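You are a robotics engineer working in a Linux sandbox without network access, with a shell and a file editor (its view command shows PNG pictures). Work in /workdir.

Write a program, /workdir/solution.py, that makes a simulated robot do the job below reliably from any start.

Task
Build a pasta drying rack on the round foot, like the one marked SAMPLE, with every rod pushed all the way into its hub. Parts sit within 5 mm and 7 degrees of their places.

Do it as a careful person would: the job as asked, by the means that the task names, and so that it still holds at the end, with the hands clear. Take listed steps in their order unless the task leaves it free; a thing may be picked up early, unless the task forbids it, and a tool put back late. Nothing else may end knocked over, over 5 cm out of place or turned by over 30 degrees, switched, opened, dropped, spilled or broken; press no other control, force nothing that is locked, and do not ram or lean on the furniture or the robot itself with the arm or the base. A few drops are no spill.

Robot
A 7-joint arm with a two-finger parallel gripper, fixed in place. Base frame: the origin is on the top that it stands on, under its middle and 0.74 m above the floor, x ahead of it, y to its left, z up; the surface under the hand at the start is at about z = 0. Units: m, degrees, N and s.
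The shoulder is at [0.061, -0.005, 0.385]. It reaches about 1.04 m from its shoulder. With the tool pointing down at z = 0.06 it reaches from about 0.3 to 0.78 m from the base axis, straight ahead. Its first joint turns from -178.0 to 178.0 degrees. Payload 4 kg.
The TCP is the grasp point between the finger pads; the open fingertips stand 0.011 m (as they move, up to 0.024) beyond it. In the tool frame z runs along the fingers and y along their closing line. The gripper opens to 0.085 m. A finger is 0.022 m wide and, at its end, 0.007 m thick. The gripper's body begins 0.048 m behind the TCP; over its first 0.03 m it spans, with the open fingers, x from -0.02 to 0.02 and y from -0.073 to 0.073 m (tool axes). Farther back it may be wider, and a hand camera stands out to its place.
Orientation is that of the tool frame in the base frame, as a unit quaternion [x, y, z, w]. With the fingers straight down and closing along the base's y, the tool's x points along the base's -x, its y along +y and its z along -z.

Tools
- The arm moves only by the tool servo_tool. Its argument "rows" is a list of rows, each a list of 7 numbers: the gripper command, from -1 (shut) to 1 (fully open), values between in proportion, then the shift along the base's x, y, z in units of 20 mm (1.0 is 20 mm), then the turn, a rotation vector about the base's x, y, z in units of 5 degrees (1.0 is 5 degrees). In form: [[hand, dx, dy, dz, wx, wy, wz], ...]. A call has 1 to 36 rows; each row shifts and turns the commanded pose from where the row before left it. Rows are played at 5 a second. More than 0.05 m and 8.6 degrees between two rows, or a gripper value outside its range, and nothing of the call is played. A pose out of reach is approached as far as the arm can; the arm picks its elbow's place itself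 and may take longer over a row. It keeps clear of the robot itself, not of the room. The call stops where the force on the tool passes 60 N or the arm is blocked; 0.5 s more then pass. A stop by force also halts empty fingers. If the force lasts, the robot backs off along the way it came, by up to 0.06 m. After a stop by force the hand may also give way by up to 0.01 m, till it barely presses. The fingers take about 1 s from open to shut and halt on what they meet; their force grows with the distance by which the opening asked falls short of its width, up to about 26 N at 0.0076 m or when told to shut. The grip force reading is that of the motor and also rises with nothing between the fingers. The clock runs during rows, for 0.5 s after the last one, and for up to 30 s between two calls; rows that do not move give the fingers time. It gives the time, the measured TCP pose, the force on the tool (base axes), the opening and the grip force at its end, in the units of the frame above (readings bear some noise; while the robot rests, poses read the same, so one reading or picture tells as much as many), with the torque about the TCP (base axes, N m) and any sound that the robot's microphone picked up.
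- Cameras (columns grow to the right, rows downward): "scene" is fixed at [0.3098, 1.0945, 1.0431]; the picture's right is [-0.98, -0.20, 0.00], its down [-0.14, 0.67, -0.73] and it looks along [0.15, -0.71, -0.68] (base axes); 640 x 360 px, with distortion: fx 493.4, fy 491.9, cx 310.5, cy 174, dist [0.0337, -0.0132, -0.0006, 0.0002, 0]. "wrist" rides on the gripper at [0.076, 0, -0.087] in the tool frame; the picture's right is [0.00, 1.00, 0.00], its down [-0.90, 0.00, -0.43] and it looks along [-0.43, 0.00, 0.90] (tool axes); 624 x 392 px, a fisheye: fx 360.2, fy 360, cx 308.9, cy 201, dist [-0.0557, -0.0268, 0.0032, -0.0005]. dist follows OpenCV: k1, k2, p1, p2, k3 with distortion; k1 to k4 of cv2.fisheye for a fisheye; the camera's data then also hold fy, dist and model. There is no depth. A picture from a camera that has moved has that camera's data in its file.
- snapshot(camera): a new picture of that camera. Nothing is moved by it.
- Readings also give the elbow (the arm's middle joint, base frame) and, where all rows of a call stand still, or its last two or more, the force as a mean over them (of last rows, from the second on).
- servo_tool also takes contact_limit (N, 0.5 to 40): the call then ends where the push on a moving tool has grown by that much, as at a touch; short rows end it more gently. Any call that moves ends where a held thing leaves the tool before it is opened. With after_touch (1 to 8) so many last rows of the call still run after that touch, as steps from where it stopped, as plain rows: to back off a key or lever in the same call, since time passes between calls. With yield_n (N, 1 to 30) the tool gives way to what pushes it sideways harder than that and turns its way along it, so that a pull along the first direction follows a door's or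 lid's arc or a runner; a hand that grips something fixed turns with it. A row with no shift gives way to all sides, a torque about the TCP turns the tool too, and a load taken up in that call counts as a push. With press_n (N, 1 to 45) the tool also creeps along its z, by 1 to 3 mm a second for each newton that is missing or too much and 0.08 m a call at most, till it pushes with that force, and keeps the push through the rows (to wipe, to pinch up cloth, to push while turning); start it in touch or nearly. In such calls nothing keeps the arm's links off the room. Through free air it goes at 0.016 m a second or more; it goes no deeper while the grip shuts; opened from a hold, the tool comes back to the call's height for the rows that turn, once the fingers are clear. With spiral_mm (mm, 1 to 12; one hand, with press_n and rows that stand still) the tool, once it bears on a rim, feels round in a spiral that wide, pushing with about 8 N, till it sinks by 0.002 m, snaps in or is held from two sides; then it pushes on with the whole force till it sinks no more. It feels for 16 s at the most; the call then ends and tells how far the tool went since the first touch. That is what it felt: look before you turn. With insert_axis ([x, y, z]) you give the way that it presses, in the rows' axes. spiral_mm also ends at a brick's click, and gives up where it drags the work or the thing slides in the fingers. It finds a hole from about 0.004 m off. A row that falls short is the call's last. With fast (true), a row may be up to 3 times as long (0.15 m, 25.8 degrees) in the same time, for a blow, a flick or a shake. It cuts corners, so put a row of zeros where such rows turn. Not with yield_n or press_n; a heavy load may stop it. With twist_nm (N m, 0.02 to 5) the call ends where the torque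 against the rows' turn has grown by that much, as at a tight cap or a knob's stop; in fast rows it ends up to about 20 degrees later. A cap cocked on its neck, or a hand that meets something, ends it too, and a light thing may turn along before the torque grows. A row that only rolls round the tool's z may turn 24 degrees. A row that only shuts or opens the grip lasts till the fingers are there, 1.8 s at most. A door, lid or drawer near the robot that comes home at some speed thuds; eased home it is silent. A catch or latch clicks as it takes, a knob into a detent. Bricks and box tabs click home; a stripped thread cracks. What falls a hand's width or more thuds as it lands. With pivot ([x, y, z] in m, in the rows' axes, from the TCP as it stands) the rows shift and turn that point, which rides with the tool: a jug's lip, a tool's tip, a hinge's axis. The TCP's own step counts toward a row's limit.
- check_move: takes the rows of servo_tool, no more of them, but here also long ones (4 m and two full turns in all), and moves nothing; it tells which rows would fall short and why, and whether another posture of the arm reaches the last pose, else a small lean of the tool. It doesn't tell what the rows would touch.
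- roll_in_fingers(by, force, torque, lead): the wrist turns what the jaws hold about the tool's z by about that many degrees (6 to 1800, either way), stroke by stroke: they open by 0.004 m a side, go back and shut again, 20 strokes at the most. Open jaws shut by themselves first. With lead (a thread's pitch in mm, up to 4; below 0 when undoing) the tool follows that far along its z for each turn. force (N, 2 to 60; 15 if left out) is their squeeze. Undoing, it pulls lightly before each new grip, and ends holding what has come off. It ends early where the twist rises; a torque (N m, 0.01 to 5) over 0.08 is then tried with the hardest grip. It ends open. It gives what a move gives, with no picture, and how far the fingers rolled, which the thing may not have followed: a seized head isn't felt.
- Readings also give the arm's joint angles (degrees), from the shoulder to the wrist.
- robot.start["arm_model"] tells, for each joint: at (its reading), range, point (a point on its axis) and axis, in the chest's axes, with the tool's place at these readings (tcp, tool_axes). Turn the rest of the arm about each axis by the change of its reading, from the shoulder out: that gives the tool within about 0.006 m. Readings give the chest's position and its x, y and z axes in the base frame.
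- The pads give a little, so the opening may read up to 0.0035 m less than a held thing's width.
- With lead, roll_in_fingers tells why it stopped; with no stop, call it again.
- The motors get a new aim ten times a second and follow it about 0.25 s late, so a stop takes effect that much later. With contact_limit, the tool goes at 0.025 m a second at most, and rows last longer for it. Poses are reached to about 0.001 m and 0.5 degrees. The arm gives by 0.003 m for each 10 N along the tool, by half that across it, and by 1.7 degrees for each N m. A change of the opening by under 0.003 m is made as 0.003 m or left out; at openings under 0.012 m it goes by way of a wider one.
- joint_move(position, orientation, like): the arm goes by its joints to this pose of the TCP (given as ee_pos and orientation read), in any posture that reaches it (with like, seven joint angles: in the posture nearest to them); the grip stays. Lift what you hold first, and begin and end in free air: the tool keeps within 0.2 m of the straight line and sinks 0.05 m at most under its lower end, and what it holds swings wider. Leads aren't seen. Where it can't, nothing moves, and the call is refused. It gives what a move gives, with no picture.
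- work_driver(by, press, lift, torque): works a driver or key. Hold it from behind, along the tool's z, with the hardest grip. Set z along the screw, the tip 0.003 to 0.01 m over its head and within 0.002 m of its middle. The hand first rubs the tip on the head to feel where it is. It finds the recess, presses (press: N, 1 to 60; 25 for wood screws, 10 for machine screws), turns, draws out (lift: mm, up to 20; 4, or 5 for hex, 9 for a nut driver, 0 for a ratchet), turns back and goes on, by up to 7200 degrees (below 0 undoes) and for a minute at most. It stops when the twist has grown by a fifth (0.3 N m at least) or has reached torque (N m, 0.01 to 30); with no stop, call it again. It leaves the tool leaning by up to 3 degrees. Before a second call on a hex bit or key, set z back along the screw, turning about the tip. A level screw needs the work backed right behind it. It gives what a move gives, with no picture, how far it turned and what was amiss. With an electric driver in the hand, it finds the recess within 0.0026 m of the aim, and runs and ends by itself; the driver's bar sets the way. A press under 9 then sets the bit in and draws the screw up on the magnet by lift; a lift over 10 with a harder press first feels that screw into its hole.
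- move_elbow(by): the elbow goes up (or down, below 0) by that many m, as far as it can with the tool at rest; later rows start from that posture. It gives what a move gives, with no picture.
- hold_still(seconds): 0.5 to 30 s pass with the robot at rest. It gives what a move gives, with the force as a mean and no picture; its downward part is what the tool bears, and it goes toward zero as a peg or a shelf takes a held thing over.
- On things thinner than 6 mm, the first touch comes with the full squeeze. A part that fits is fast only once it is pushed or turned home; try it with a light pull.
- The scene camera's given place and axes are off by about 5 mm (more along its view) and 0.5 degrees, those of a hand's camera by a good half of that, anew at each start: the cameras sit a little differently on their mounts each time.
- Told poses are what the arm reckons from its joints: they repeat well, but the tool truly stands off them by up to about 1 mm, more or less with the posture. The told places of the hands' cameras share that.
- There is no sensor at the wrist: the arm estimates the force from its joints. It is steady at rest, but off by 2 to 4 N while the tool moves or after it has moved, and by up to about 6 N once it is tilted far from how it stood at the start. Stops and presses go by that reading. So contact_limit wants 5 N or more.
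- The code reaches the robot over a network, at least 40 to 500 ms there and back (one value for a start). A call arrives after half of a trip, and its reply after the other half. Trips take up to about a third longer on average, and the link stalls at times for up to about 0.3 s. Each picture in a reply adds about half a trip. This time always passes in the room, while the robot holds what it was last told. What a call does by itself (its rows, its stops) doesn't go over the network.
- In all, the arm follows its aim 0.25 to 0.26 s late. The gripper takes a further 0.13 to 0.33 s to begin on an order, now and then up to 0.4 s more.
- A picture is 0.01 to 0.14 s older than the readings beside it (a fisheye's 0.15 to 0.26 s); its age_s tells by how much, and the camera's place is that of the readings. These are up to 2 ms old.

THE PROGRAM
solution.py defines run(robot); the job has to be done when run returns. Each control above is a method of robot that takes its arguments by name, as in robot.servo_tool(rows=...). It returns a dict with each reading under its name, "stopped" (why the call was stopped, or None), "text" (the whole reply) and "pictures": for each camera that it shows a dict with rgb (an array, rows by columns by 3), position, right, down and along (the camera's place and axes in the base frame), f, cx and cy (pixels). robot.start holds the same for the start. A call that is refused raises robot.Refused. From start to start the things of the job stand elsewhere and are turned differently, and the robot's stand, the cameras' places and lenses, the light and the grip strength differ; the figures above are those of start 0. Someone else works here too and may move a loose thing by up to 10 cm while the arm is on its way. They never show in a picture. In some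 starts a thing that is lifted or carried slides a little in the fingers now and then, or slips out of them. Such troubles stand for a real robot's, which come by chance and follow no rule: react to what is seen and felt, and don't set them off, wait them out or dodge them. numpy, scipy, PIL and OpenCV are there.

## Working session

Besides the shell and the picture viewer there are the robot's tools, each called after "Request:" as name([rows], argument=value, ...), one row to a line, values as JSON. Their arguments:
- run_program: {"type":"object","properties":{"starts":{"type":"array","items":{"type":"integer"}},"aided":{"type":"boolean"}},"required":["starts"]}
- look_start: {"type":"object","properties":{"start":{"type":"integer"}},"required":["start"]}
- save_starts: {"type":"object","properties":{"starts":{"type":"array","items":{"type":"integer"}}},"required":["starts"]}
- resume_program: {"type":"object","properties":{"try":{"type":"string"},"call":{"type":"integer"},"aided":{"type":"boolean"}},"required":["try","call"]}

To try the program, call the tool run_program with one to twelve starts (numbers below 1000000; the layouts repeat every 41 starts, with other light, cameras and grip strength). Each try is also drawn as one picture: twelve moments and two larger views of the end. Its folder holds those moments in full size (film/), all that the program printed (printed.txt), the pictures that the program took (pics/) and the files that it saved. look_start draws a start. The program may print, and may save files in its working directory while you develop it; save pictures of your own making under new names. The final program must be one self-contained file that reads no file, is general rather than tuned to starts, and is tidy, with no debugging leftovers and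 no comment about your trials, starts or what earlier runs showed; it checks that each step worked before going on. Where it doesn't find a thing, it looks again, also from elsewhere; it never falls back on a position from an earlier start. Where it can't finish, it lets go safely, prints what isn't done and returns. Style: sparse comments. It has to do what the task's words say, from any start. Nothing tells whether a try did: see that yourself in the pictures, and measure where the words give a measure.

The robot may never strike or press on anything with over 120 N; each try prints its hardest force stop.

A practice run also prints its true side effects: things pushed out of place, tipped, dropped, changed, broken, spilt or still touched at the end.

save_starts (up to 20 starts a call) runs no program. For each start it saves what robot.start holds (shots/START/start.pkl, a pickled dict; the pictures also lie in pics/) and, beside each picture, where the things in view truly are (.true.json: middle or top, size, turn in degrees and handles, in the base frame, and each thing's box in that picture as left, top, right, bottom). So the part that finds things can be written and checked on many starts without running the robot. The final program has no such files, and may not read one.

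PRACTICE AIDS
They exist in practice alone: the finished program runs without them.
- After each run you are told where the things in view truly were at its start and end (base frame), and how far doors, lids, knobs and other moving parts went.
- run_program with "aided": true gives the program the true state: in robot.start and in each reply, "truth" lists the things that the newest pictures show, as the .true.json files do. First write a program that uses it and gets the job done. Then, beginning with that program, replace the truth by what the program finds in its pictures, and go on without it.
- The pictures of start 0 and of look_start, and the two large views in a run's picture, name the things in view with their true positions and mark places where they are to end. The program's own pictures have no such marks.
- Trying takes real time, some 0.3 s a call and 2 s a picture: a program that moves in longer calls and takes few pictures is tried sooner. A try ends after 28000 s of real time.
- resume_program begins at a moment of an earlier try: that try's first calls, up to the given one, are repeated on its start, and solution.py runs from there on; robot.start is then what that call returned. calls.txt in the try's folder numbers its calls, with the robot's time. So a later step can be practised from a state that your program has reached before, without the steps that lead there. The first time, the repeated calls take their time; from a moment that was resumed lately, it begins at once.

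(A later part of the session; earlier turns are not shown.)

```bash
cd /workdir && cat src/p2b_find.py src/p2c_fit.py
```

```text
# ---------------------------------------------------------------- finding things

def silhouette(kind):
    """Points (angle from the camera's side, radius, height) on the outline of a standing part."""
    if kind == 'sample':
        column = [(a, 0.028, z) for a in (-90, 90) for z in (0.18, 0.22, 0.26, 0.3)]
        shaft = [(a, SHAFT_R, z) for a in (-90, 90) for z in (0.1, 0.13, 0.15)]
        return np.r_[silhouette('foot'), column, shaft]
    r, h = RADIUS[kind], HEIGHT[kind]
    top = {'knob': 0.032, 'foot': 0.021}.get(kind, h)
    ring = [(a, r, 0. if abs(a) < 90 else top) for a in range(-165, 180, 30)]
    if kind == 'post':
        return np.array(ring + [(a, SHAFT_R, z) for a in (-90, 90) for z in (0.04, 0.06, 0.08, 0.1, 0.12)])
    return np.array(ring + [(a, r, top / 2) for a in (-90, 90)])


def likeness(kind, views, spots):
    """How well wood inside and table outside the outline fit a part standing at each spot."""
    angle, r, z = silhouette(kind).T
    total, weight, solid = np.zeros(len(spots)), np.full(len(spots), 0.1), np.ones(len(spots))
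    for view in views:
        to_eye = view.eye - spots
        distance = np.linalg.norm(to_eye, axis=1)
        out = toward(bearing(to_eye)[:, None] + angle)
        blur = out * (0.002 + 0.008 * distance[:, None, None])
        rim = spots[:, None] + out * r[:, None] + z[:, None] * UP
        core = spots[:, None] + np.linspace(0.01, z.max(), 8)[:, None] * UP
        wood, seen = view.read(view.wood, core)
        solid = np.minimum(solid, 1 - ((1 - wood) * seen).mean(1))
        share, means = to_eye[:, 2] / distance * seen.mean(1), []
        for points in (rim - 0.7 * blur, rim + blur):
            wood, seen = view.read(view.wood, points)
            means.append((wood * seen).sum(1) / np.maximum(seen.sum(1), 1))
            share = share * seen.mean(1)
        total += share * means[0] ** 3 * (1 - means[1])
        weight += share
    return total / weight * solid ** 3


def table_spots(step):
    spots = grid(np.arange(-0.5, 1.1, step), np.arange(-0.9, 1.0, step), [0])
    return spots[(flat(spots - SHOULDER) < 1.02) & (flat(spots - SHOULDER) > 0.1)]


def find_standing(kind, views, count=1, taken=(), around=None):
    """The best places (score, spot) for a kind of part, away from the taken (spot, radius)."""
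    size = RADIUS.get(kind, 0.082)
    step = 0.004 if size < 0.05 else 0.006
    spots = table_spots(step)
    if around is not None:
        spots = spots[flat(spots - around[0]) < around[1]]
    for spot, radius in taken:
        spots = spots[flat(spots - spot) > radius + size - 0.008]
    votes = np.zeros(len(spots))
    for view in views:
        inland, seen = view.read(view.inland, spots + 0.02 * UP)
        inland = inland * np.linalg.norm(spots - view.eye, axis=1) / view.lens['f'] / size
        votes += seen * np.where((inland > 0.3) & (inland < 2.2), 1, -0.9)
    spots, found = spots[votes > 0], []
    scores = likeness(kind, views, spots) if len(spots) else []
    while len(found) < count and len(spots):
        close = spots[np.argmax(scores)] + grid(*[np.linspace(-step, step, 9)] * 2, [0])
        fine = likeness(kind, views, close)
        found.append((fine.max(), close[fine > fine.max() - 0.01].mean(0)))
        keep = flat(spots - found[-1][1]) > 2 * size - 0.008
        spots, scores = spots[keep], scores[keep]
    return found


def share_of(views, name, points):
    """The mean of one of the views' masks at each point, over the views that show it."""
    values, seen = np.array([view.read(getattr(view, name), points) for view in views]).swapaxes(0, 1)
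    return (values * seen).sum(0) / np.maximum(seen.sum(0), 1)


def find_sample(views):
    """The best place (score, spot) for a foot that has dark hubs above it."""
    column = np.linspace(0.18, 0.31, 12)[:, None] * UP
    found = [(score * min(share_of(views, 'walnut', spot + column).mean() / 0.12, 1), spot)
             for score, spot in find_standing('sample', views, 4, around=(SHOULDER, 0.8))]
    return max(found, key=lambda f: f[0], default=(0, None))


def plan_view(views, z, origin, shape, step):
    """The brightness of the plane at height z as seen from above, and where it was seen."""
    points = np.dstack([*(np.mgrid[:shape[0], :shape[1]] * step + np.reshape(origin[:2], (2, 1, 1))), np.full(shape, z)])
    total, weight = np.zeros(shape), np.full(shape, 1e-9)
    for view in views:
        red, seen = view.read(view.smooth[..., 0] * (0.5 + 0.5 * view.wood), points)
        w = seen * ((view.eye[2] - z) / dot(points - view.eye, points - view.eye)) ** 3
        total += w * red
        weight += w
    return np.float32(total / weight), weight > 1e-6


def best_matches(picture, pattern, size, step, count, apart):
    """Best places (score, row and column, angle) of a pattern(along, across) turned any way."""
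    half = int(size / step)
    u = np.moveaxis(np.mgrid[-half:half + 1, -half:half + 1] * step, 0, -1)
    angles, scores = np.arange(0, 180, 3), []
    for a in angles:
        wanted, mask = pattern(u @ toward(a)[:2], u @ toward(a + 90)[:2])
        mask = np.float32(mask / mask.sum())
        wanted = np.float32(wanted - (wanted * mask).sum()) * mask
        match, mean, square = (cv2.filter2D(p, -1, k) for p, k in ((picture, wanted), (picture, mask), (picture ** 2, mask)))
        scores.append(match / np.sqrt((square - mean ** 2 + 200) * (wanted ** 2).sum() / mask.max()))
    turn, scores, found = np.argmax(scores, 0), np.max(scores, 0), []
    for _ in range(count):
        i = np.unravel_index(scores.argmax(), scores.shape)
        found.append((scores[i], np.array(i), angles[turn[i]]))
        cv2.circle(scores, (int(i[1]), int(i[0])), int(apart / step), -1., -1)
    return found


def cradle_pattern(along, across):
    rods = (np.abs(wrap(across - SLOT_GAP / 2, SLOT_GAP)) < 0.0065) & (np.abs(across) < 0.09) & (np.abs(along) < ROD_HALF)
    rails = (np.abs(np.abs(along) - 0.05) < 0.008) & (np.abs(across) < 0.1)
    return np.maximum(rods, 0.6 * rails), (np.abs(along) < 0.095) & (np.abs(across) < 0.125)


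def find_cradles(views):
    """The two best places (score, middle, direction of the rods) of full cradles."""
    origin, step = np.array([-0.35, -0.85, CRADLE_Z]), 0.003
    picture, _ = plan_view(views, CRADLE_Z, origin, (450, 570), step)
    found = best_matches(picture, cradle_pattern, 0.16, step, 2, 0.16)
    return [(score, origin + np.r_[i, 0] * step, angle) for score, i, angle in found]


def stray_wood(kind, views):
    """Middles of the patches of wood on the table that could be such a part, likeliest first."""
    step = 0.003
    points = np.dstack([*(np.mgrid[-120:360, -290:320] * step), np.full((480, 610), RADIUS[kind])])
    wood, table = (share_of(views, name, points) for name in ('wood', 'table'))
    labels, _ = ndimage.label(ndimage.binary_opening(wood > 0.8))
    area, found = 2 * RADIUS[kind] * HEIGHT.get(kind, 2 * ROD_HALF) / step ** 2, []
    for label, count in enumerate(np.bincount(labels.ravel())):
        if label and area / 8 < count < 4 * area:
            patch = labels == label
            around = table[ndimage.binary_dilation(patch, iterations=6) & ~patch].mean()
            found.append((around * min(count / area, area / count) ** 0.5, at(points[patch].mean(0), 0)))
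    return [spot for score, spot in sorted(found, key=lambda f: -f[0]) if score > 0.15]


# ---------------------------------------------------------------- measuring things

def outline(kind, eye):
    """Points and tangents of the edges that a turned part shows to an eye, in its own frame."""
    r, z = np.array(PROFILE[kind]).T
    normal = unit(np.c_[np.diff(z), -np.diff(r)])
    level = normal[:, 0] * r[:-1] - normal[:, 1] * (eye[2] - z[:-1])
    points, tangents = [], []
    for j in range(1, len(r) - 1):
        out = toward(np.linspace(0, 360, int(24 + 900 * r[j]), endpoint=False))
        below, above = (normal[k, 0] * (out @ eye) > level[k] for k in (j - 1, j))
        keep = (below != above) | (below & (normal[j - 1] @ normal[j] < 0.3))
        points.append(out[keep] * r[j] + z[j] * UP)
        tangents.append(np.cross(UP, out[keep]))
        if abs(level[j]) < normal[j, 0] * flat(eye):
            t = np.linspace(0, 1, int((z[j + 1] - z[j]) / 0.003) + 3)[1:-1, None]
            graze = np.degrees(np.arccos(level[j] / normal[j, 0] / flat(eye)))
            for out in toward(bearing(eye) + np.array([-graze, graze])):
                a, b = out * r[j] + z[j] * UP, out * r[j + 1] + z[j + 1] * UP
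                points.append(a + t * (b - a))
                tangents.append(unit(b - a) + 0 * t)
    points, tangents = np.vstack(points), np.vstack(tangents)
    ray = points[:, None] + unit(eye - points)[:, None] * np.geomspace(0.003, 0.18, 40)[:, None]
    peg = PEG_H * (kind in PEG_TURN)
    solid = np.interp(ray[..., 2], z[1:] + np.arange(len(z) - 1) * 1e-9, r[1:], left=0)
    solid = np.maximum(solid, 0.011 * ((ray[..., 2] > z[-1]) & (ray[..., 2] < z[-1] + peg)))
    keep = np.all(flat(ray) > solid - 0.0004, 1)
    return points[keep], tangents[keep]


def peg_outline(kind, eye):
    base, t = HEIGHT[kind] * UP, np.linspace(-0.75, 0.75, 7)[:, None]
    points, tangents = [], []
    for out in toward(PEG_TURN[kind] + np.arange(4) * 90.):
        side = np.cross(UP, out)
        for z in (PEG_H, 0.)[:1 + int(out @ eye > 0.025)]:
            points.append(base + z * UP + PEG_HALF * (out + t * side))
            tangents.append(side + 0 * t)
        if max(out @ eye, side @ eye) > 0.025:
            points.append(base + PEG_HALF * (out + side) + (1 + t[1::2]) * PEG_H / 2 * UP)
            tangents.append(UP + 0 * t[1::2])
    return np.vstack(points), np.vstack(tangents)


def contrast(view, points, tangents, offsets):
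    """Colour change across edges at the given offsets (px), with their pixels and normals."""
    uv = view.pixels(points)
    along = unit(view.pixels(points + 1e-4 * tangents) - uv + 1e-12)
    normal = along[:, ::-1] * [1, -1]
    spots = uv[:, None] + offsets[:, None] * normal[:, None]
    step = sum(k * sample(view.smooth, spots + (k * 0.6 * normal + j * along)[:, None]) for k in (-1, 1) for j in (-1, 0, 1))
    return np.linalg.norm(step, axis=-1) / 3.6, uv, normal


def peg_turn(kind, views, p, R=np.eye(3)):
    """The turn about its own axis at which a part's peg fits the pictures best."""
    angles, scores = np.arange(0, 90, 2.), []
    for turned in R @ spin(angles[:, None] * UP):
        total = []
        for view in views:
            points, tangents = peg_outline(kind, (view.eye - p) @ turned)
            edge = contrast(view, p + points @ turned.T, tangents @ turned.T, np.array([-0.8, 0, 0.8]))[0]
            total.append(np.sqrt(edge.max(1)).mean())
        scores.append(np.mean(total))
    return angles[np.argmax(scores)]


def fit(kind, views, place, spread, widths=(10, 6, 3, 2, 1.5, 1.5), peg=False, start=0., upto=np.inf):
    """Fits place(x) -> (position, rotation) to the part's edges; x has the given spread about 0.

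    Returns x, and for the worst view the share of the edges that lie where they should.
    """
    spread = np.asarray(spread, float)
    x = start + 0 * spread
    for width in widths:
        offsets = np.arange(-width, width + 0.1, 0.5)
        found, (p, R) = [], place(x)
        for view in views:
            eye = (view.eye - p) @ R
            points, tangents = map(np.vstack, zip(*[part(kind, eye) for part in (outline, peg_outline)[:1 + peg]]))
            seen = view.sees(p + points @ R.T, view.pixels(p + points @ R.T)) & (points[:, 2] < upto)
            if seen.sum() < 12:
                return x, 0.
            edge, uv, normal = contrast(view, p + points[seen] @ R.T, tangents[seen] @ R.T, offsets)
            left, middle, right = edge[:, :-2], edge[:, 1:-1], edge[:, 2:]
            peak = offsets[1:-1] + 0.25 * (left - right) / np.minimum(left - 2 * middle + right, -1e-6)
            merit = np.sqrt(middle) * ((middle > left) & (middle >= right)) * np.exp(-(offsets[1:-1] / width) ** 2)
            best = np.arange(len(uv)), merit.argmax(1)
            trust = np.clip((middle[best] - 2.5) / 6, 0, 1) * (merit[best] > 0)
            found.append((points[seen], uv + normal * np.clip(peak[best], -width, width)[:, None], normal, trust))

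        def misses(x):
            p, R = place(x)
            return np.concatenate([dot(v.pixels(p + f[0] @ R.T) - f[1], f[2]) for v, f in zip(views, found)])

        miss, trust = misses(x), np.concatenate([f[3] for f in found])
        slope = np.array([misses(x + d) - miss for d in np.diag(spread * 0.01)]).T * 100
        change = np.zeros(len(x))
        for scale in np.maximum(np.array([0.7, 0.35, 0.2, 0.2]) * width, 0.5):
            weight = trust / (1 + ((miss + slope @ change) / scale) ** 2) ** 2 / scale ** 2 / 6
            change = -np.linalg.solve(slope.T * weight @ slope + np.eye(len(x)), slope.T * weight @ miss + x / spread)
        x = x + change * spread
    good = np.split((np.abs(misses(x)) < 1.2) & (trust > 0.2), np.cumsum([len(f[3]) for f in found])[:-1])
    return x, min(g.mean() for g in good)


def measure(part, views, shift, turn, axes=np.eye(3), pivot=None, starts=((0, 0, 0),), **options):
    """(quality, part) after fitting, with the spreads of shift and turn given in the axes."""
    pivot = part.p if pivot is None else pivot

    def place(x):
        turned = spin(axes @ x[3:])
        return pivot + axes @ x[:3] + turned @ (part.p - pivot), turned @ part.R

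    best = 0., part
    for start in starts:
        x, quality = fit(part.kind, views, place, np.r_[shift, turn] + 1e-7, start=np.pad(start, (0, 6 - len(start))), **options)
        if quality > best[0] + 0.05:
            best = quality, Part(part.kind, *place(x))
        if quality > 0.75:
            break
    return best


def fit_standing(kind, views, p):
    """(quality, part) for a part that stands upright near p."""
    quality, part = measure(Part(kind, p), views, [0.01, 0.01, 0], [0, 0, 0])
    if kind in PEG_TURN and quality > 0.4:
        part = Part.standing(kind, part.p, peg_turn(kind, views, part.p))
        part = measure(part, views, [0.003, 0.003, 0], [0, 0, 5], widths=(2.5, 2, 1.5, 1.5), peg=True)[1]
    return quality, part


def fallen_guesses(kind, view, spot, count=4):
    """The likeliest ways for a part to rest near the spot, going by the edges in one view."""
    spots = spot + grid(*[np.arange(-0.14, 0.14, 0.004)] * 2, [0])
    spots = spots[view.read(view.wood, spots + RADIUS[kind] * UP)[0] > 0.5]
    step = {'rod': 3, 'post': 5}.get(kind, 15)
    ways = [(turn, tilt) for tilt in RESTING_TILTS[kind] for turn in range(0, (180 if kind == 'rod' else 360) if tilt % 180 else 1, step)]
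    scores = np.zeros((len(ways), len(spots)))
    for score, way in zip(scores, ways if len(spots) else ()):
        part = Part.resting(kind, np.zeros(3), *way)
        edge, along = (a @ part.R.T for a in outline(kind, (view.eye - spot - part.p) @ part.R))
        edge, along = (a[np.linspace(0, len(a) - 1, 44).astype(int)] for a in (edge + part.p, along))
        across = 0.0025 * unit(np.cross(along, view.eye - spot - edge))
        ends = PROFILE[kind][0][1] + 0.003, PROFILE[kind][-1][1] - 0.003 + PEG_H * (kind in PEG_TURN)
        wood, seen = view.read(view.wood, spots[:, None] + part.point(np.linspace(*ends, 14)[:, None]))
        solid = (1 - ((1 - wood) * seen).mean(1)) ** 6 * (seen.mean(1) > 0.25)
        keep = solid > 0.3
        if keep.any():
            (a, seen_a), (b, seen_b) = (view.read(view.smooth, spots[keep, None] + edge + k * across) for k in (-1, 1))
            seen = seen_a & seen_b
            score[keep] = solid[keep] * (np.tanh(np.linalg.norm(a - b, axis=-1) / 45) * seen).sum(1) / (seen.sum(1) + 15)
    guesses, (turns, tilts) = [], np.array(ways).T
    while len(guesses) < count and scores.max(initial=0) > 0.15:
        i, j = np.unravel_index(scores.argmax(), scores.shape)
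        guesses.append(Part.resting(kind, spots[j], *ways[i]))
        alike = (tilts == tilts[i]) & (np.abs(wrap(turns - turns[i], 180 if kind == 'rod' else 360)) < 25)
        scores[np.ix_(alike, flat(spots - spots[j]) < 0.02)] = 0
    return guesses


def fit_fallen(kind, views, spot):
    """(quality, part) for a part that rests near the spot in any way, on the table or on other things."""
    found = [(0., None)]
    for view in views:
        for guess in fallen_guesses(kind, view, spot):
            ray, slopes = view.eye - guess.middle, (0, 10, -10) if kind in ('rod', 'post') else (0,)
            axes = Part.lying(kind, guess.p, guess.yaw - 90).R
            for rise, slope in grid([0, 0.012, 0.024], slopes):
                turned = spin(slope * axes[:, 0]) @ guess.R
                part = Part(kind, guess.middle + ray * rise / ray[2] - MIDDLE[kind] * turned[:, 2], turned)
                quality, part = measure(part, views, [0.008] * 3, [8, 8, 0], part.R, part.middle)
                if kind in PEG_TURN:
                    quality -= 0.2 * (1 - share_of(views, 'wood', part.point(HEIGHT[kind] + 0.008)[None])[0])
                if part.middle[2] > RADIUS[kind] * (kind != 'foot') - 0.008:
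                    found.append((quality, part))
    return max(found, key=lambda f: f[0])


def fit_spoke(rod, views):
    """(quality, rod) for a rod in its hole, which may stand out of it by some way."""
    mouth = rod.point(ROD_HALF - 0.01)
    sag = spin(-DROOP * rod.R[:, 0])
    rod, axes = Part('rod', mouth + sag @ (rod.p - mouth), sag @ rod.R), rod.R
    views = [view for view in views if view.read(view.wood, rod.point(np.array([[-0.07], [-0.09]])))[1].all()]
    found = [measure(rod, views, [0.001, 0.0005, 0.006], [0.7, 3, 0], axes, mouth, [(0, 0, -out)], upto=-0.03)
             for out in (0, 0.007, 0.014) if views]
    return max(found, key=lambda f: f[0] - 8 * flat(f[1].p - rod.p), default=(0., rod))


def fit_mount(views, foot):
    """The camera's offset from its told place, from several views of the foot."""
    def place(x):
        for view in views:
            view.remount(x[2:])
        return foot.p + [x[0], x[1], 0], foot.R

    x, quality = fit('foot', views, place, [0.01, 0.01] + [0.003] * 3 + [0.3] * 3, (14, 10, 6, 3, 2, 1.5, 1.5))
    place(x)
    return quality, x[2:]
```

```bash
cd /workdir && cat src/p3_kin.py src/p4_arm.py
```

```text
# ---------------------------------------------------------------- reach and clearance

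SHOULDER = np.array([0.06, 0., 0.385])
UPPER_ARM, FOREARM, HAND = 0.4208, 0.3143, 0.3095
HAND_BALLS = np.array(
    [[0, 0, -z, 0.042] for z in (0.095, 0.13, 0.165, 0.2)] + [[0, 0, -0.25, 0.062], [0, 0, -0.31, 0.065]]
    + [[-0.043, 0, -0.105, 0.025], [0.078, 0, -0.1, 0.025], [0, 0, -0.06, 0.022]]
    + [b for k in (-1, 1) for b in ([0.062, k * 0.028, -0.155, 0.027], [0, k * 0.047, -0.058, 0.025])])
MAST = [-0.052, 0.182, 0.1, -0.052, 0.182, 1.0, 0.032]
STAND = [[0.06, 0, 0.1, 0.06, 0, 0.42, 0.048]] + [[x, -0.11, 0.087, x, 0.205, 0.087, 0.02] for x in (0.109, 0.07, 0.03)]


def frames(poses):
    s = np.asarray(poses, float)
    angles = np.stack([s[..., 3], s[..., 5], -s[..., 4]], -1).reshape(-1, 3)
    return (Rot.from_euler('ZXY', angles, degrees=True).as_matrix() @ FLIP).reshape(s.shape[:-1] + (3, 3))


def azimuth(p):
    return bearing(p[..., :3] - SHOULDER)


def poses_at(point, angles):
    poses = np.c_[np.broadcast_to(point, (len(angles), 3)), angles]
    poses[:, 3] = azimuth(poses) + wrap(poses[:, 3] - azimuth(poses))
    return poses


def moved(poses, by):
    poses = np.array(poses, float)
    poses[..., :3] += by
    return poses


def backed(poses, distance):
    return moved(poses, -distance * frames(poses)[..., 2])


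def hand_balls(opening, load=()):
    y, z = opening / 2, tip_depth(opening)
    fingers = [[0, k * (y + dy), z - dz, r] for k in (-1, 1)
               for dy, dz, r in ((0.002, 0.009, 0.011), (0.005, 0.028, 0.013), (0.014, 0.05, 0.017))]
    return np.vstack([HAND_BALLS, fingers, np.reshape(load, (-1, 4))])


def posture(poses):
    """Elbow, wrist and strain (1 is a joint's limit) with the elbow up."""
    R = frames(poses)
    x, z = R[..., 0], R[..., 2]
    wrist = poses[:, :3] - HAND * z
    v = wrist - SHOULDER
    out, span = unit(v * [1, 1, 0]), np.linalg.norm(v, axis=1)
    bent = np.arccos(np.clip((span ** 2 - UPPER_ARM ** 2 - FOREARM ** 2) / (2 * UPPER_ARM * FOREARM), -1, 1))
    lift = np.arctan2(flat(v), v[:, 2]) - np.arctan2(FOREARM * np.sin(bent), UPPER_ARM + FOREARM * np.cos(bent))
    elbow = SHOULDER + UPPER_ARM * (np.sin(lift)[:, None] * out + np.cos(lift)[:, None] * UP)
    fore = unit(wrist - elbow)
    nod = np.degrees(np.arctan2(dot(z, np.cross(np.cross(UP, out), fore)), dot(z, fore)))
    kink = np.degrees(np.arccos(np.clip(dot(z, fore), -1, 1)))
    turn = poses[:, 3] - azimuth(poses)
    twist = turn + wrap(np.degrees(np.arctan2(dot(np.cross(x, fore), z), dot(x, fore))) - turn)
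    strain = np.max([(span - 0.66) / 0.06, (0.31 - span) / 0.052, (28 - nod) / 20, (kink - 95) / 18,
                     (np.abs(twist) - 130) / 60, (0.17 - flat(v)) / 0.06, 0 * span], 0)
    return elbow, wrist, strain


def segment_gaps(points, bars):
    a, d = bars[:, :3], bars[:, 3:6] - bars[:, :3]
    length = dot(d, d) + 1e-12
    along = points @ d.T - dot(a, d)
    t = np.clip(along / length, 0, 1)
    square = dot(points, points)[..., None] - 2 * points @ a.T + dot(a, a) - 2 * t * along + t * t * length
    return np.sqrt(np.maximum(square, 0)) - bars[:, 6]


class Room:
    """Obstacles: bars (end, end, radius) and upright drums (x, y, radius, bottom, top)."""

    def __init__(self, bars=(), drums=()):
        self.bars = np.array([MAST] + list(bars) + STAND, float)
        self.drums = np.array([[0, 0, 9., -1., 0.]] + list(drums), float)

    def gaps(self, balls, bars=slice(None)):
        p, d = balls[..., :3], self.drums
        side = flat(p[..., None, :2] - d[:, :2]) - d[:, 2]
        over = np.maximum(d[:, 3] - p[..., 2:], p[..., 2:] - d[:, 4])
        drums = np.hypot(np.maximum(side, 0), np.maximum(over, 0)) + np.minimum(np.maximum(side, over), 0)
        return np.minimum(drums.min(-1), segment_gaps(p, self.bars[bars]).min(-1)) - balls[..., 3]

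    def check(self, poses, balls):
        """Clearance and strain of each pose."""
        elbow, wrist, strain = posture(poses)
        hand = poses[:, None, :3] + balls[:, :3] @ frames(poses).transpose(0, 2, 1)
        hand = np.dstack([hand, np.broadcast_to(balls[:, 3], hand.shape[:2])])
        t = np.array([0, 0.25, 0.5, 0.75])[:, None]
        arm = np.hstack([elbow[:, None] + t * (end - elbow)[:, None] for end in (wrist, SHOULDER)])
        arm = np.dstack([arm, np.full(arm.shape[:2], 0.052)])
        return np.minimum(self.gaps(hand).min(1), self.gaps(arm, slice(-len(STAND))).min(1)), strain

    def cost(self, poses, balls):
        gap, strain = self.check(poses, balls)
        cost = 2 * strain ** 2 + 3 * np.clip(1 - gap / 0.035, 0, 1) ** 2
        return np.where((gap > 0.006) & (strain < 1), cost, np.inf)

    def route(self, start, goal, balls):
        """Legs of poses from start to goal that stay in reach and clear of everything."""
        ends = np.array([start, goal])
        end_gap, end_strain = self.check(ends, balls)
        a, b = polar(ends)
        rng, n = np.random.default_rng(0), 1500
        vias = np.tile([a, a, b, b], (n, 1, 1))
        wild = rng.choice([0, 0.5, 1, 2], (n, 2, 1))
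        vias[:, 1:3, :2] += wild * rng.normal(size=(n, 2, 2)) * [8, 0.05]
        vias[:, 1:3, 2] += rng.random((n, 2)) ** 0.7 * np.maximum(0.52 - vias[:, 1:3, 2], 0)
        vias[::2, 1:3, 2] = rng.uniform(max(a[2], b[2]), max(a[2], b[2], 0.52), (n // 2, 1))
        vias[:, 1:3, 3:] += (wild > 0.7) * rng.random((n, 2, 1)) * ([b - a, a - b] * np.ones(6))[:, 3:]
        vias[:, 1:3, 5] *= rng.choice([0, 1], (n, 2))
        vias[0] = a, a, b, b
        order = np.argsort(steps(vias[:, :-1], vias[:, 1:]).sum(1), kind='stable')
        for margin, tries in ((0.04, 500), (0.025, n), (0.01, n)):
            for way in vias[order[:tries]]:
                legs = [cartesian(np.linspace(u, v, int(2 * k) + 2))
                        for u, v, k in zip(way, way[1:], steps(way[:-1], way[1:])) if k > 0]
                path = np.vstack([ends[:1]] + legs)
                away = np.linalg.norm(path[:, None, :3] - ends[:, :3], axis=2)
                need = np.minimum(margin, (end_gap + 0.1 * away).min(1)) - 0.004
                limit = np.maximum(0.97, (end_strain + 0.05 - 2 * away).max(1))
                if np.all(posture(path)[2] < limit) and np.all(self.check(path, balls)[0] > need):
                    return [leg[1:] for leg in legs]
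        raise Trouble('found no free way for the arm')


def polar(poses):
    az = azimuth(poses)
    return np.c_[az, flat(poses[:, :3] - SHOULDER), poses[:, 2], poses[:, 3] - az, poses[:, 4:]]


def cartesian(s):
    p = SHOULDER + toward(s[:, 0]) * s[:, 1:2]
    return np.c_[p[:, :2], s[:, 2], s[:, 3] + s[:, 0], s[:, 4:]]


def steps(u, v):
    """Rows needed between polar poses."""
    d = v - u
    arc = np.radians(d[..., 0]) * np.maximum(u[..., 1], v[..., 1])
    shift = np.sqrt(arc ** 2 + d[..., 1] ** 2 + d[..., 2] ** 2)
    turn = np.sqrt((np.abs(d[..., 3]) + np.abs(d[..., 0]) / 2) ** 2 + d[..., 4] ** 2 + d[..., 5] ** 2)
    return np.hypot(shift / 0.04, np.maximum(turn, np.abs(d[..., 0] + d[..., 3])) / 7.5)


def obstacles(parts):
    """Bars and drums that stand for the parts."""
    bars, drums = [], []
    for part in parts:
        x, y, z = part.p
        if part.kind == 'rod':
            bars.append([*part.point(-0.076), *part.point(0.076), RADIUS['rod']])
        elif part.kind == 'cradle':
            bars += [[*part.point(s) - 0.095 * part.R[:, 0], *part.point(s) + 0.095 * part.R[:, 0], 0.008] for s in (-0.05, 0.05)]
        elif part.kind == 'sample':
            drums += [[x, y, 0.085, 0, 0.05], [x, y, 0.03, 0, 0.36], [x, y, 0.175, 0.18, 0.315]]
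        elif part.axis[2] < 0.9:
            bars.append([*part.point(0.01), *part.point(HEIGHT[part.kind]), RADIUS[part.kind] + 0.004])
        else:
            drums.append([x, y, RADIUS[part.kind], z, z + HEIGHT[part.kind]])
            if part.kind in PEG_TURN:
                drums.append([x, y, 0.011, z, z + HEIGHT[part.kind] + PEG_H])
    return bars, drums


# ---------------------------------------------------------------- grasps

PITCHES = np.arange(-45, 46, 7.5)
BODY_WIDTH = {'post': 0.0276, 'hub': 0.055, 'knob': 0.0315, 'rod': 0.012}
HOVER, SIGHT = 0.07, (-0.022, 0.058)


def by_peg(part):
    return part.upright and part.kind in PEG_TURN


def grip_width(part):
    return 0.016 if by_peg(part) else BODY_WIDTH[part.kind]


def gape(width):
    """The opening with which the fingers go around something that wide."""
    return width + min(0.02, 1.2 * width)


def grasp_angles(part):
    if by_peg(part):
        return grid(part.yaw + PEG_TURN[part.kind] + np.arange(4) * 90, PITCHES, [0])
    if part.upright:
        return grid(azimuth(part.p) + np.arange(0, 360, 30), PITCHES, [0])
    headings = bearing(part.axis) + np.array([0, 180])
    if part.kind == 'rod':
        return grid(headings, PITCHES[1:-1] if part.cradled else PITCHES, [-20, -10, 0, 10, 20])
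    angles = grid(headings, np.arange(-60, 61, 7.5), [0])
    slant = np.abs(frames(poses_at(part.p, angles))[..., 2] @ part.axis)
    return angles[slant < (0.8 if part.kind == 'post' else 1)]


def grasps(part, angles):
    """Poses that take a standing part by its peg, if it has one, and else by its body."""
    pitch, roll = np.radians(angles[:, 1:2]), np.radians(angles[:, 2:])
    steep = np.cos(pitch) * np.cos(roll)
    corner = 0.011 * np.abs(np.sin(pitch)) * np.cos(roll) + 0.02 * np.abs(np.sin(roll))
    point, inset = part.middle, 0.011 + 0 * pitch
    if by_peg(part):
        point = part.point(HEIGHT[part.kind]) + (0.0015 + corner + 0.011 * steep) * UP
    elif part.kind == 'rod':
        point = part.point(0.02 * np.sign(toward(angles[:, 0]) @ part.axis)[:, None])
        inset = np.minimum(((0.0125 if part.cradled or part.p[2] > 0.1 else 0.0048) - corner) / steep, 0.0104)
    elif not part.upright:
        inset = np.minimum((RADIUS[part.kind] - 0.003 - corner) / steep, 0.008)
    return backed(poses_at(point, angles), tip_depth(grip_width(part)) - inset)


def in_hand(part, pose, p, R):
    """A part in the tool's frame, once the fingers have shut on it and squared it."""
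    if part.upright:
        held = Part.standing(part.kind, part.p, pose[3] - PEG_TURN.get(part.kind, 0))
    else:
        sense = np.sign(toward(pose[3]) @ part.axis)
        tilt = np.degrees(np.arccos(part.axis[2] * (sense if part.kind == 'rod' else 1)))
        held = Part.lying(part.kind, part.p, pose[3] + 180 * (sense < 0 and part.kind != 'rod'), tilt)
        held.p = part.middle - MIDDLE[part.kind] * held.axis
    held = held.seen_from(p, R)
    held.p[1] = 0
    return held


def placings(held, point, angles):
    """Poses that put the held part's origin at the point."""
    poses = poses_at(point, angles)
    return moved(poses, -frames(poses) @ held.p)


def level_pitch(held):
    """The pitch at which a held rod is level, or any other held part upright."""
    x, _, z = held.axis
    return np.degrees(np.arctan2(z, x) if held.kind == 'rod' else np.arctan2(x, -z))


def resting_pitch(held):
    """The pitch for setting a held part down, and its tilt then: upright if the hand can, else lying."""
    pitch = level_pitch(held)
    if held.kind == 'rod':
        return pitch, 90
    return (pitch, 0) if abs(pitch) < 62 else (pitch - 90 * np.sign(pitch), 90)


def set_poses(held, spot, headings):
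    pitch, tilt = resting_pitch(held)
    height = Part.resting(held.kind, spot, 0, tilt).middle[2]
    return placings(Part(held.kind, held.middle), at(spot, height), grid(headings, [pitch], [0]))


def lean_cost(poses):
    return (poses[:, 4] ** 2 + poses[:, 5] ** 2) / 900


def seat_on(below, kind):
    return Part.standing(kind, below.p + HEIGHT[below.kind] * UP, below.yaw + PEG_TURN[below.kind])


def spoke(hub, hole):
    """The place of a rod that is all the way in a hole; its axis points at the hub."""
    direction = hub.yaw + 90 * hole
    return Part.lying('rod', hub.p + HOLE_Z * UP + (HOLE_END + ROD_HALF) * toward(direction), direction + 180)


def entry_costs(rod, leans, room):
    """The cost of putting a rod into its place with each pitch and roll."""
    poses = grasps(rod, np.c_[np.full(len(leans), bearing(rod.axis)), leans])
    way = [poses, moved(poses, -0.034 * rod.axis), moved(poses, -SIGHT[0] * rod.axis + SIGHT[1] * UP), backed(poses, HOVER)]
    cost = room.cost(np.vstack(way), hand_balls(gape(BODY_WIDTH['rod']))).reshape(len(way), -1)
    return cost.max(0) + leans[:, 1] ** 2 / 1500


# ---------------------------------------------------------------- the arm

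class Arm:
    """Moves the hand and keeps track of the pose that it was last told."""

    def __init__(self, robot):
        self.robot = robot
        self.read(robot.start)
        self.opening = 0. if self.reading['finger_force'] > 8 else min(self.width, 0.085)
        self.pose = np.r_[self.p, azimuth(self.p) + self.reading['joint angles'][6], 0, 0]
        self.settle()

    def read(self, reading):
        self.reading = reading
        self.p = np.array(reading['ee_pos'], float)
        self.R = Rot.from_quat(reading['orientation']).as_matrix()
        self.width = reading['grip_width']
        self.lift = reading['force'][2]

    def settle(self):
        heading, roll, pitch = Rot.from_matrix(self.R @ FLIP).as_euler('ZXY', degrees=True)
        self.pose = np.r_[self.p, self.pose[3] + wrap(heading - self.pose[3]), -pitch, roll]
        self.aim_p, self.aim_R = self.p.copy(), self.R.copy()

    def play(self, poses, rest=0, **options):
        """Plays one row for each pose; tells whether the hand got to the last."""
        poses = np.vstack([poses] + [poses[-1]] * rest)
        p = np.vstack([self.aim_p, poses[:, :3]])
        R = np.concatenate([[self.aim_R], frames(poses)])
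        turns = Rot.from_matrix(R[1:] @ R[:-1].transpose(0, 2, 1)).as_rotvec(degrees=True)
        hand = np.full(len(poses), np.clip(self.opening / 0.0425 - 1, -1, 1))
        rows = np.c_[hand, np.diff(p, axis=0) / 0.02, turns / 5].round(6)
        for i in range(0, len(rows), 36):
            self.read(self.robot.servo_tool(rows=rows[i:i + 36].tolist(), **options))
            k = min(i + 36, len(rows))
            self.pose, self.aim_p, self.aim_R = poses[k - 1], p[k], R[k]
            miss = Rot.from_matrix(self.R @ R[k].T).as_rotvec(degrees=True)
            if self.reading['stopped'] or np.linalg.norm(self.p - p[k]) > 0.012 or np.linalg.norm(miss) > 3:
                self.settle()
                return False
        if rest and not options:
            self.aim_p = self.aim_p + 0.3 * (self.p - self.aim_p)
            self.aim_R = spin(0.3 * miss) @ self.aim_R
        return True

    def line(self, goal, step=0.02, rest=0, **options):
        goal = np.array(goal, float)
        goal[3] = self.pose[3] + wrap(goal[3] - self.pose[3])
        d = goal - self.pose
        n = int(max(np.linalg.norm(d[:3]) / step, np.abs(d[3:]).sum() / 6)) + 1
        return self.play(np.linspace(self.pose, goal, n + 1)[1:], rest, **options)

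    def follow(self, legs, rest=2):
        poses = [np.vstack([leg[::-2][::-1], leg[-1]]) for leg in legs]
        return not poses or self.play(np.vstack(poses), rest - 1)

    def grip(self, opening):
        self.opening = opening
        hand = float(np.clip(opening / 0.0425 - 1, -1, 1))
        self.read(self.robot.servo_tool(rows=[[hand, 0, 0, 0, 0, 0, 0]]))
        return self.width

    def raise_elbow(self):
        sag = posture(self.pose[None])[0][0, 2] - self.reading['elbow'][2]
        if sag > 0.03:
            self.read(self.robot.move_elbow(by=float(min(sag, 0.1))))
```

```bash
cd /workdir && sed -n 1,400p src/p5_job.py
```

```text
# ---------------------------------------------------------------- the job

class Job:
    def __init__(self, robot):
        self.robot, self.arm = robot, Arm(robot)
        self.mount = np.zeros(6)
        self.maps, self.middle = [], 0.
        self.fixed, self.loose, self.lost, self.stack, self.spokes = [], [], [], [], {}
        self.held, self.span = None, 0.
        self.setbacks, self.rng = 0, np.random.default_rng(0)
        eye, axes = lens_frame(robot.start['pictures']['wrist'])
        self.lens = (eye - self.arm.p) @ self.arm.R, axes @ self.arm.R

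    # ------------------------------------------------------------ moving and looking

    def parts(self):
        return self.fixed + self.loose + self.stack + list(self.spokes.values())

    def room(self, without=(), extra=()):
        return Room(*obstacles(part for part in self.parts() + list(extra) if part not in without))

    def hand(self):
        return hand_balls(self.arm.width, self.held.balls()) if self.held else hand_balls(self.arm.opening)

    def carried(self):
        return self.held.carried_to(self.arm.p, self.arm.R)

    def variety(self, count):
        """Small random costs that make a repeated attempt choose differently."""
        return 0.7 * self.setbacks * self.rng.random(count)

    def check_hold(self):
        if self.held and self.arm.width < self.span - 0.004:
            self.lost.append(self.carried())
            self.held = None
            raise Trouble(f'the {self.lost[-1].kind} slipped out of the fingers')

    def go(self, pose):
        for _ in range(3):
            arrived = self.arm.follow(self.room().route(self.arm.pose, pose, self.hand()))
            self.check_hold()
            if arrived:
                return
            self.arm.raise_elbow()
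        raise Trouble('the arm did not get where it should')

    def line(self, pose, step=0.02, rest=0, **options):
        arrived = self.arm.line(pose, step, rest, **options)
        self.check_hold()
        return arrived

    def trace(self, poses):
        self.arm.play(np.array(poses), rest=2)
        self.check_hold()

    def look(self):
        reply = self.robot.snapshot(camera='wrist')
        picture, self.arm.width = reply['pictures']['wrist'], reply.get('grip_width', self.arm.width)
        self.check_hold()
        eye, axes = lens_frame(picture)
        R = Rot.from_matrix(axes.T @ self.lens[1]).as_matrix()
        return View(picture, eye - R @ self.lens[0], R, self.arm.width, self.mount)

    def look_at(self, point, distance, turns=(0, -45, 45)):
        """A view of the point from that far behind it, with the hand turned by about one of the turns."""
        self.arm.opening = 0.085
        angles = grid(azimuth(point) + np.array(turns), range(-30, 51, 10), range(-30, 31, 10))
        poses = backed(poses_at(point, angles), distance)
        cost = self.room().cost(poses, self.hand()) + 2 * lean_cost(poses) + np.abs(wrap(angles[:, 0] - angles[0, 0])) / 90
        if np.isinf(cost.min()):
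            if distance > 0.45:
                raise Trouble('found no place to look from')
            return self.look_at(point, distance + 0.06, turns)
        self.go(poses[np.argmin(cost + self.variety(len(cost)) / 2)])
        return self.look()

    def look_twice(self, point, distance):
        return [self.look_at(point, distance, turns) for turns in ((50, 80, 25), (-50, -80, -25))]

    def overlook(self, direction, pitch):
        self.arm.opening = 0.085
        self.go(cartesian(np.array([[np.clip(direction, -80, 88), 0.275 + 0.005 * pitch, 0.47, 0, pitch, 0]]))[0])
        return self.look()

    def without_known(self, views):
        """The views with all known things left out, but for the foot, on which a part may lie."""
        bars, drums = obstacles(part for part in self.parts() if part.kind != 'foot')
        for view in views:
            view.hide(bars + [[x, y, low, x, y, high, r] for x, y, r, low, high in drums if r < 0.1])
        return views

    # ------------------------------------------------------------ finding the parts

    def of_kind(self, kind):
        return [part for part in self.loose if part.kind == kind]

    def taken(self, but=None):
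        spots = [(part.p, RADIUS[part.kind]) for part in self.loose + self.stack[:1] if part is not but and part.upright]
        for part in self.fixed:
            if part.kind == 'sample':
                spots.append((part.p, 0.1))
            else:
                spots += [(part.p + part.R @ [x, 0, z], 0.04) for x, z in grid([-0.06, 0, 0.06], [-0.04, 0.04])]
        return spots

    def survey(self):
        self.arm.opening = 0.085
        self.arm.line(moved(self.arm.pose, (0.46 - self.arm.p[2]) * UP), 0.04)
        start = azimuth(np.array(self.robot.start['ee_pos'])) + 7 * self.setbacks
        self.maps = [self.overlook(start + turn, 28) for turn in (0, 32, -32)]
        cradles = find_cradles(self.maps)
        self.middle = azimuth(sum(score ** 4 * unit(spot - SHOULDER) for score, spot, _ in cradles) + SHOULDER)
        for more in (((-55, 25), (-25, 45), (25, 45), (55, 25)), ((70, 35), (35, 20), (0, 40), (-35, 20), (-70, 35))):
            self.maps += [self.overlook(self.middle + turn, pitch) for turn, pitch in more]
            cradles, (score, spot) = find_cradles(self.maps), find_sample(self.maps)
            if min(score / 0.22, *(found[0] / 0.55 for found in cradles)) > 0.85 ** self.setbacks:
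                break
        else:
            raise Trouble('the sample and the two cradles of rods were not all found')
        self.fixed = [Part('sample', spot)] + [Part.lying('cradle', spot, angle) for _, spot, angle in cradles]
        self.loose = [Part('rod', cradle.p + slot * SLOT_GAP * cradle.R[:, 0], cradle.R, cradled=True)
                      for cradle in self.fixed[1:] for slot in np.arange(-2.5, 3)]
        for kind in dict.fromkeys(sorted(ORDER, key=RADIUS.get, reverse=True)):
            found = find_standing(kind, self.maps, ORDER.count(kind), self.taken())
            self.loose += [Part(kind, spot) for score, spot in found if score > 0.3]

    def refresh(self, part, views, radius=0.13):
        """Updates a standing part from the views; tells whether it was found."""
        quality, found = fit_standing(part.kind, views, part.p)
        if quality < 0.7:
            for score, spot in find_standing(part.kind, views, 2, self.taken(part), (part.p, radius)):
                if score > 0.2:
                    quality, found = max((quality, found), fit_standing(part.kind, views, spot), key=lambda f: f[0])
        if quality > 0.55:
            part.p, part.R = found.p, found.R
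        return quality > 0.55

    def refresh_lying(self, part, view):
        starts = [(0, 0, 0)] + [(x, 0, z) for x, z in grid([0, -0.005, 0.005], [0, -0.007, 0.007])[1:]]
        axes = Part.lying(part.kind, part.p, bearing(part.axis)).R
        quality, found = measure(part, [view], [0.005, 0, 0.005], [0, 3, 0], axes, part.middle, starts)
        if quality > 0.55:
            part.p, part.R = found.p, found.R
        return quality > 0.55

    def inspect(self, part):
        """Looks at a standing part from near, then from farther off and from other sides."""
        for distance, turns in ((0.12, (0, -45, 45)), (0.24, (60, -60, 0)), (0.3, (-60, 0, 60))):
            if self.refresh(part, [self.look_at(part.point(HEIGHT[part.kind]), distance, turns)], distance + 0.02):
                return True
        return False

    def identify(self, kind, spot):
        """Looks for a part near the spot, however it lies, and adds it to the loose ones."""
        spot = at(spot, 0)
        for needed, distance in ((0.42, 0.24), (0.58, 0.16)):
            quality, part = fit_fallen(kind, self.without_known(self.look_twice(spot + 0.02 * UP, distance)), spot)
            if quality < needed:
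                return None
            spot = at(part.middle, 0)
        if part.upright:
            part = Part(kind, at(part.p, part.p[2] * (part.p[2] > 0.006)))
        self.loose.append(part)
        return part

    def seek(self, kind, near=None):
        """Finds one more part of the kind: near where it was last, else anywhere on the table."""
        def places():
            if near is not None:
                yield near
            self.maps = [self.overlook(self.middle + turn + 4 * self.setbacks, pitch)
                         for turn, pitch in ((-65, 25), (-40, 45), (-25, 15), (0, 45), (10, 15), (30, 45), (50, 20))]
            if kind != 'rod':
                yield from [spot for score, spot in find_standing(kind, self.maps, 1, self.taken()) if score > 0.4]
            yield from stray_wood(kind, self.without_known(self.maps))[:3]
            yield from [part.p for part in self.stack[:1] + self.fixed[1:]]

        for spot in places():
            part = self.identify(kind, spot)
            if part:
                return part
        raise Trouble(f'a {kind} was not found')

    def confirm(self, part):
        if self.inspect(part):
            return part
        self.loose.remove(part)
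        return self.seek(part.kind, part.p)

    def take_stock(self):
        """Measures the camera's mounting on the foot, then makes sure of each standing part."""
        foot = self.confirm(self.of_kind('foot')[0]) if self.of_kind('foot') else self.seek('foot')
        views = [self.look_at(foot.point(0.03), distance, (turn, turn / 2)) for turn, distance in
                 ((90, 0.21), (90, 0.09), (0, 0.09), (-90, 0.09), (-90, 0.21), (0, 0.21))]
        quality, self.mount = fit_mount(views, foot)
        if quality < 0.6:
            self.mount = np.zeros(6)
            raise Trouble('the pictures of the foot do not agree')
        self.refresh(foot, views)
        for view in self.maps:
            view.remount(self.mount)
        for part in sorted(self.loose, key=lambda part: azimuth(part.p)):
            if part.upright and part is not foot:
                self.confirm(part)
        for kind in ORDER:
            while len(self.of_kind(kind)) < ORDER.count(kind):
                self.seek(kind)

    # ------------------------------------------------------------ picking up and setting down

    def pick_costs(self, part, angles, extra=()):
        poses, balls = grasps(part, angles), hand_balls(gape(grip_width(part)))
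        room = self.room([part], extra)
        return np.maximum(room.cost(backed(poses, 0.035), balls), room.cost(backed(poses, HOVER + 0.02), balls)) \
            + self.room([part] + self.loose + self.fixed[1:], extra).cost(moved(poses, 0.03 * UP), balls) / 4 \
            + 2 * posture(poses)[2] ** 8 + lean_cost(poses)

    def feel(self, view):
        """Measures how the part sits in the fingers; tells whether it could."""
        part, pads = self.held.carried_to(view.p, view.R), view.p + 0.014 * view.R[:, 2]
        starts = [(0, 0, 0), (0, 0, 0.005), (0.005, 0, 0), (-0.005, 0, 0), (0.01, 0, 0.002), (-0.01, 0, 0.002),
                  (0, 0, 0.002, 0, 6), (0, 0, 0.002, 0, -6), (0, 0, 0.002, 0, 14), (0, 0, 0.002, 0, -14)]
        quality, found = measure(part, [view], [0.006, 0.0004, 0.005], [0, 6, 0.5], view.R, pads, starts)
        end, doubt = ROD_HALF * (part.kind == 'rod'), 0.004 if part.kind == 'post' else 0.002
        if np.linalg.norm(found.point(end) - part.point(end)) < doubt and found.axis @ part.axis > np.cos(np.radians(2)):
            found = measure(part, [view], [0.003, 0.0004, 0], [0, 1, 0.5], view.R, pads)[1]
        if quality > 0.55:
            self.held = found.seen_from(view.p, view.R)
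        return quality > 0.55

    def pick(self, part, costs):
        """Shuts the fingers on a part with the grasp that suits costs(angles)."""
        arm, width = self.arm, grip_width(part)
        for _ in range(5):
            angles = grasp_angles(part)
            cost = self.pick_costs(part, angles) + costs(angles) + self.variety(len(angles))
            if np.isinf(cost.min()):
                raise Trouble(f'the {part.kind} is out of reach')
            aimed = grasps(part, angles)[cost.argmin()]
            arm.opening = min(gape(width) + 0.02, 0.085)
            self.go(backed(aimed, HOVER))
            view = self.look()
            if not (self.refresh(part, [view]) or self.inspect(part) if part.upright else self.refresh_lying(part, view)):
                self.loose.remove(part)
                self.lost.append(part)
                raise Trouble(f'a {part.kind} is not where it was')
            poses = grasps(part, grasp_angles(part))
            pose = poses[np.abs(wrap(poses[:, 3:] - aimed[3:])).sum(1).argmin()]
            if flat(pose - aimed) < 0.012 and abs(wrap(pose[3] - aimed[3])) < 12 and flat(arm.p - view.p) < 0.002:
                break
        else:
            raise Trouble(f'the {part.kind} does not stay in one place')
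        arm.opening = gape(width)
        self.line(backed(pose, 0.028), 0.015, rest=2)
        self.line(pose, 0.004, rest=1, contact_limit=8)
        if np.linalg.norm(arm.p - pose[:3]) > 0.003:
            raise Trouble(f'the fingers met something at the {part.kind}')
        self.loose.remove(part)
        if abs(arm.grip(0) - width) > 0.0025:
            self.lost.append(part)
            raise Trouble(f'the fingers missed the {part.kind}')
        self.held, self.span = in_hand(part, arm.pose, arm.p, arm.R), width

    def lift(self):
        self.line(moved(self.arm.pose, 0.015 * UP), 0.006)
        way = unit(UP - 0.7 * self.arm.R[:, 2])
        self.line(moved(self.arm.pose, 0.06 * way), 0.02, rest=1)
        self.feel(self.look())

    def let_go(self):
        """Opens the fingers and draws them back; returns the part where it was left."""
        arm = self.arm
        part, self.held = self.carried(), None
        arm.grip(self.span + 0.014)
        self.line(backed(arm.pose, 0.03), 0.01)
        arm.opening = min(gape(self.span) + 0.02, 0.085)
        self.line(backed(arm.pose, HOVER - 0.03), rest=2)
        return part

    def place_costs(self, part, angles, point, headings, room):
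        """For each grasp, the least cost of putting the part down at the point."""
        known, costs = {}, []
        for pose in grasps(part, angles):
            held = in_hand(part, pose, pose[:3], frames(pose))
            pitch, tilt = resting_pitch(held)
            key = round(pitch), tilt
            if key not in known:
                known[key] = self.seat_costs(set_poses(held, point, headings), room, grip_width(part)).min() + tilt / 20
            costs.append(known[key])
        return np.array(costs)

    @staticmethod
    def seat_costs(poses, room, width):
        way = moved(poses, 0.03 * UP), moved(poses, 0.06 * UP), backed(poses, HOVER)
        return np.max([room.cost(p, hand_balls(gape(width))) for p in way], 0) + 2 * posture(poses)[2] ** 8

    def free_spots(self, part, margin):
        """Places on the table, nearest first, where the part would have room."""
        spots = table_spots(0.015)
        reach, size = flat(spots - SHOULDER), ROD_HALF if part.kind == 'rod' else RADIUS[part.kind]
        spots = spots[(reach > 0.27) & (reach < 0.66) & (np.abs(azimuth(spots) - self.middle) < 65) & (azimuth(spots) < 80)]
        room = Room(*obstacles(other for other in self.fixed + self.loose + self.stack if other is not part))
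        room.drums = room.drums[1:]
        spots = spots[room.gaps(np.c_[spots + 0.02 * UP, np.full(len(spots), size)]) > margin]
        ring = spots[:, None] + (size + 0.02) * toward(np.arange(0, 360, 30.))
        on_table = (share_of(self.maps, 'table', ring) > 0.3) | (flat(ring - part.p) < size + 0.05)
        spots = spots[on_table.mean(1) > 0.8]
        return spots[np.argsort(flat(spots - part.p))]

    def parking(self, part):
        """An open place on the table, in easy reach and away from the rack."""
        centre = next((other.p for other in self.stack + self.of_kind('foot') if other is not part), SHOULDER)
        for margin, apart in ((0.08, 0.3), (0.05, 0.27), (0.03, 0.22), (0.01, 0)):
            spots = self.free_spots(part, margin)
            spots = spots[flat(spots - centre) > apart]
            if len(spots):
                cost = flat(spots - part.p) + 3 * np.abs(flat(spots - SHOULDER) - 0.48) + self.variety(len(spots)) / 5
                return spots[cost.argmin()]
        raise Trouble(f'found no room for the {part.kind} on the table')

    def set_down(self, spot):
        poses = set_poses(self.held, spot, azimuth(spot) + np.arange(0, 360, 15))
        cost = self.seat_costs(poses, self.room(), self.span) + np.abs(poses[:, 3] - self.arm.pose[3]) / 400
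        if np.isinf(cost.min()):
            raise Trouble(f'found no way to set the {self.held.kind} down')
        pose = poses[cost.argmin()]
        self.go(moved(pose, 0.06 * UP))
        self.feel(self.look())
        pose = set_poses(self.held, spot, [pose[3]])[0]
        self.line(moved(pose, 0.012 * UP), 0.015)
        self.line(moved(pose, -0.001 * UP), 0.002, rest=1, contact_limit=8)
        tilt = resting_pitch(self.held)[1]
        part = self.let_go()
        part = Part.resting(part.kind, spot, bearing(part.axis), tilt) if tilt else Part.standing(part.kind, spot, part.yaw)
        self.loose.append(part)
        return part if tilt or self.refresh(part, [self.look()], 0.02) else self.confirm(part)

    def shift(self, part, spot):
        """Takes a part to a spot on the table, and stands it up there if it can."""
        headings = azimuth(spot) + np.arange(0, 360, 30)
        self.pick(part, lambda angles: self.place_costs(part, angles, spot, headings, self.room([part])))
        self.lift()
        return self.set_down(spot)

    # ------------------------------------------------------------ making room

    @staticmethod
    def rack_plan(foot):
        """The parts of the finished rack: the stack from the post up, and the rods from the bottom up."""
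        stack, rods = [foot], []
        for kind in ORDER[1:]:
            stack.append(seat_on(stack[-1], kind))
            if kind == 'hub':
                rods += [spoke(stack[-1], hole) for hole in range(4)]
        return stack[1:], rods

    def site_cost(self, foot):
        """How hard the rack is to build on the foot: the worst of its holes."""
        stack, rods = self.rack_plan(foot)
        room = self.room(self.loose + self.stack)
        if room.gaps(np.vstack([rod.balls() for rod in rods])).min() < 0.015:
            return np.inf
        angles = grid([-15, 0, 15], [-30, -15, 0, 15, 30])
        return max((entry_costs(rod, angles, room) + (angles[:, 0] / 15) ** 2).min() for rod in rods)

    def place_foot(self):
        """Moves the foot if the rack cannot be built where it stands, and squares its peg with the fingers."""
        foot = (self.of_kind('foot') or [self.seek('foot')])[0]
        here = self.site_cost(foot)
        if here > 2.5:
            sites = [(self.site_cost(Part('foot', spot, foot.R)) + 10 * flat(spot - foot.p), spot)
                     for spot in self.free_spots(foot, 0.02)[:120]]
            cost, spot = min(sites, key=lambda site: site[0], default=(np.inf, None))
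            if cost < here - 0.5:
                foot = self.shift(foot, spot)
        self.pick(foot, lambda angles: 0)
        foot = self.let_go()
        quality, found = measure(foot, [self.look()], [0.003, 0.003, 0], [0, 0, 0])
        if quality < 0.55:
            self.loose.append(foot)
            raise Trouble('the foot is not where it was')
        self.stack = [Part.standing('foot', at(found.p, 0), found.yaw)]

    def clear_site(self):
        """Moves hubs and the knob away if the rack's rods will be in the way of taking them."""
        foot = self.stack[0]
        stack, rods = self.rack_plan(foot)
        hubs = sorted(self.of_kind('hub'), key=lambda hub: flat(hub.p - foot.p))
        for part, level in zip(hubs[1:] + self.of_kind('knob'), (1, 2, 3)):
            built = stack[:1 + level] + rods[:4 * level]

            def cost_at(spot):
                there = Part(part.kind, spot, part.R)
                angles = grasp_angles(there)
                self.loose[self.loose.index(part)] = there
                cost = self.pick_costs(there, angles, built) + self.seat_choice(there, angles, stack[1 + level], built)
                self.loose[self.loose.index(there)] = part
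                return cost.min()
```

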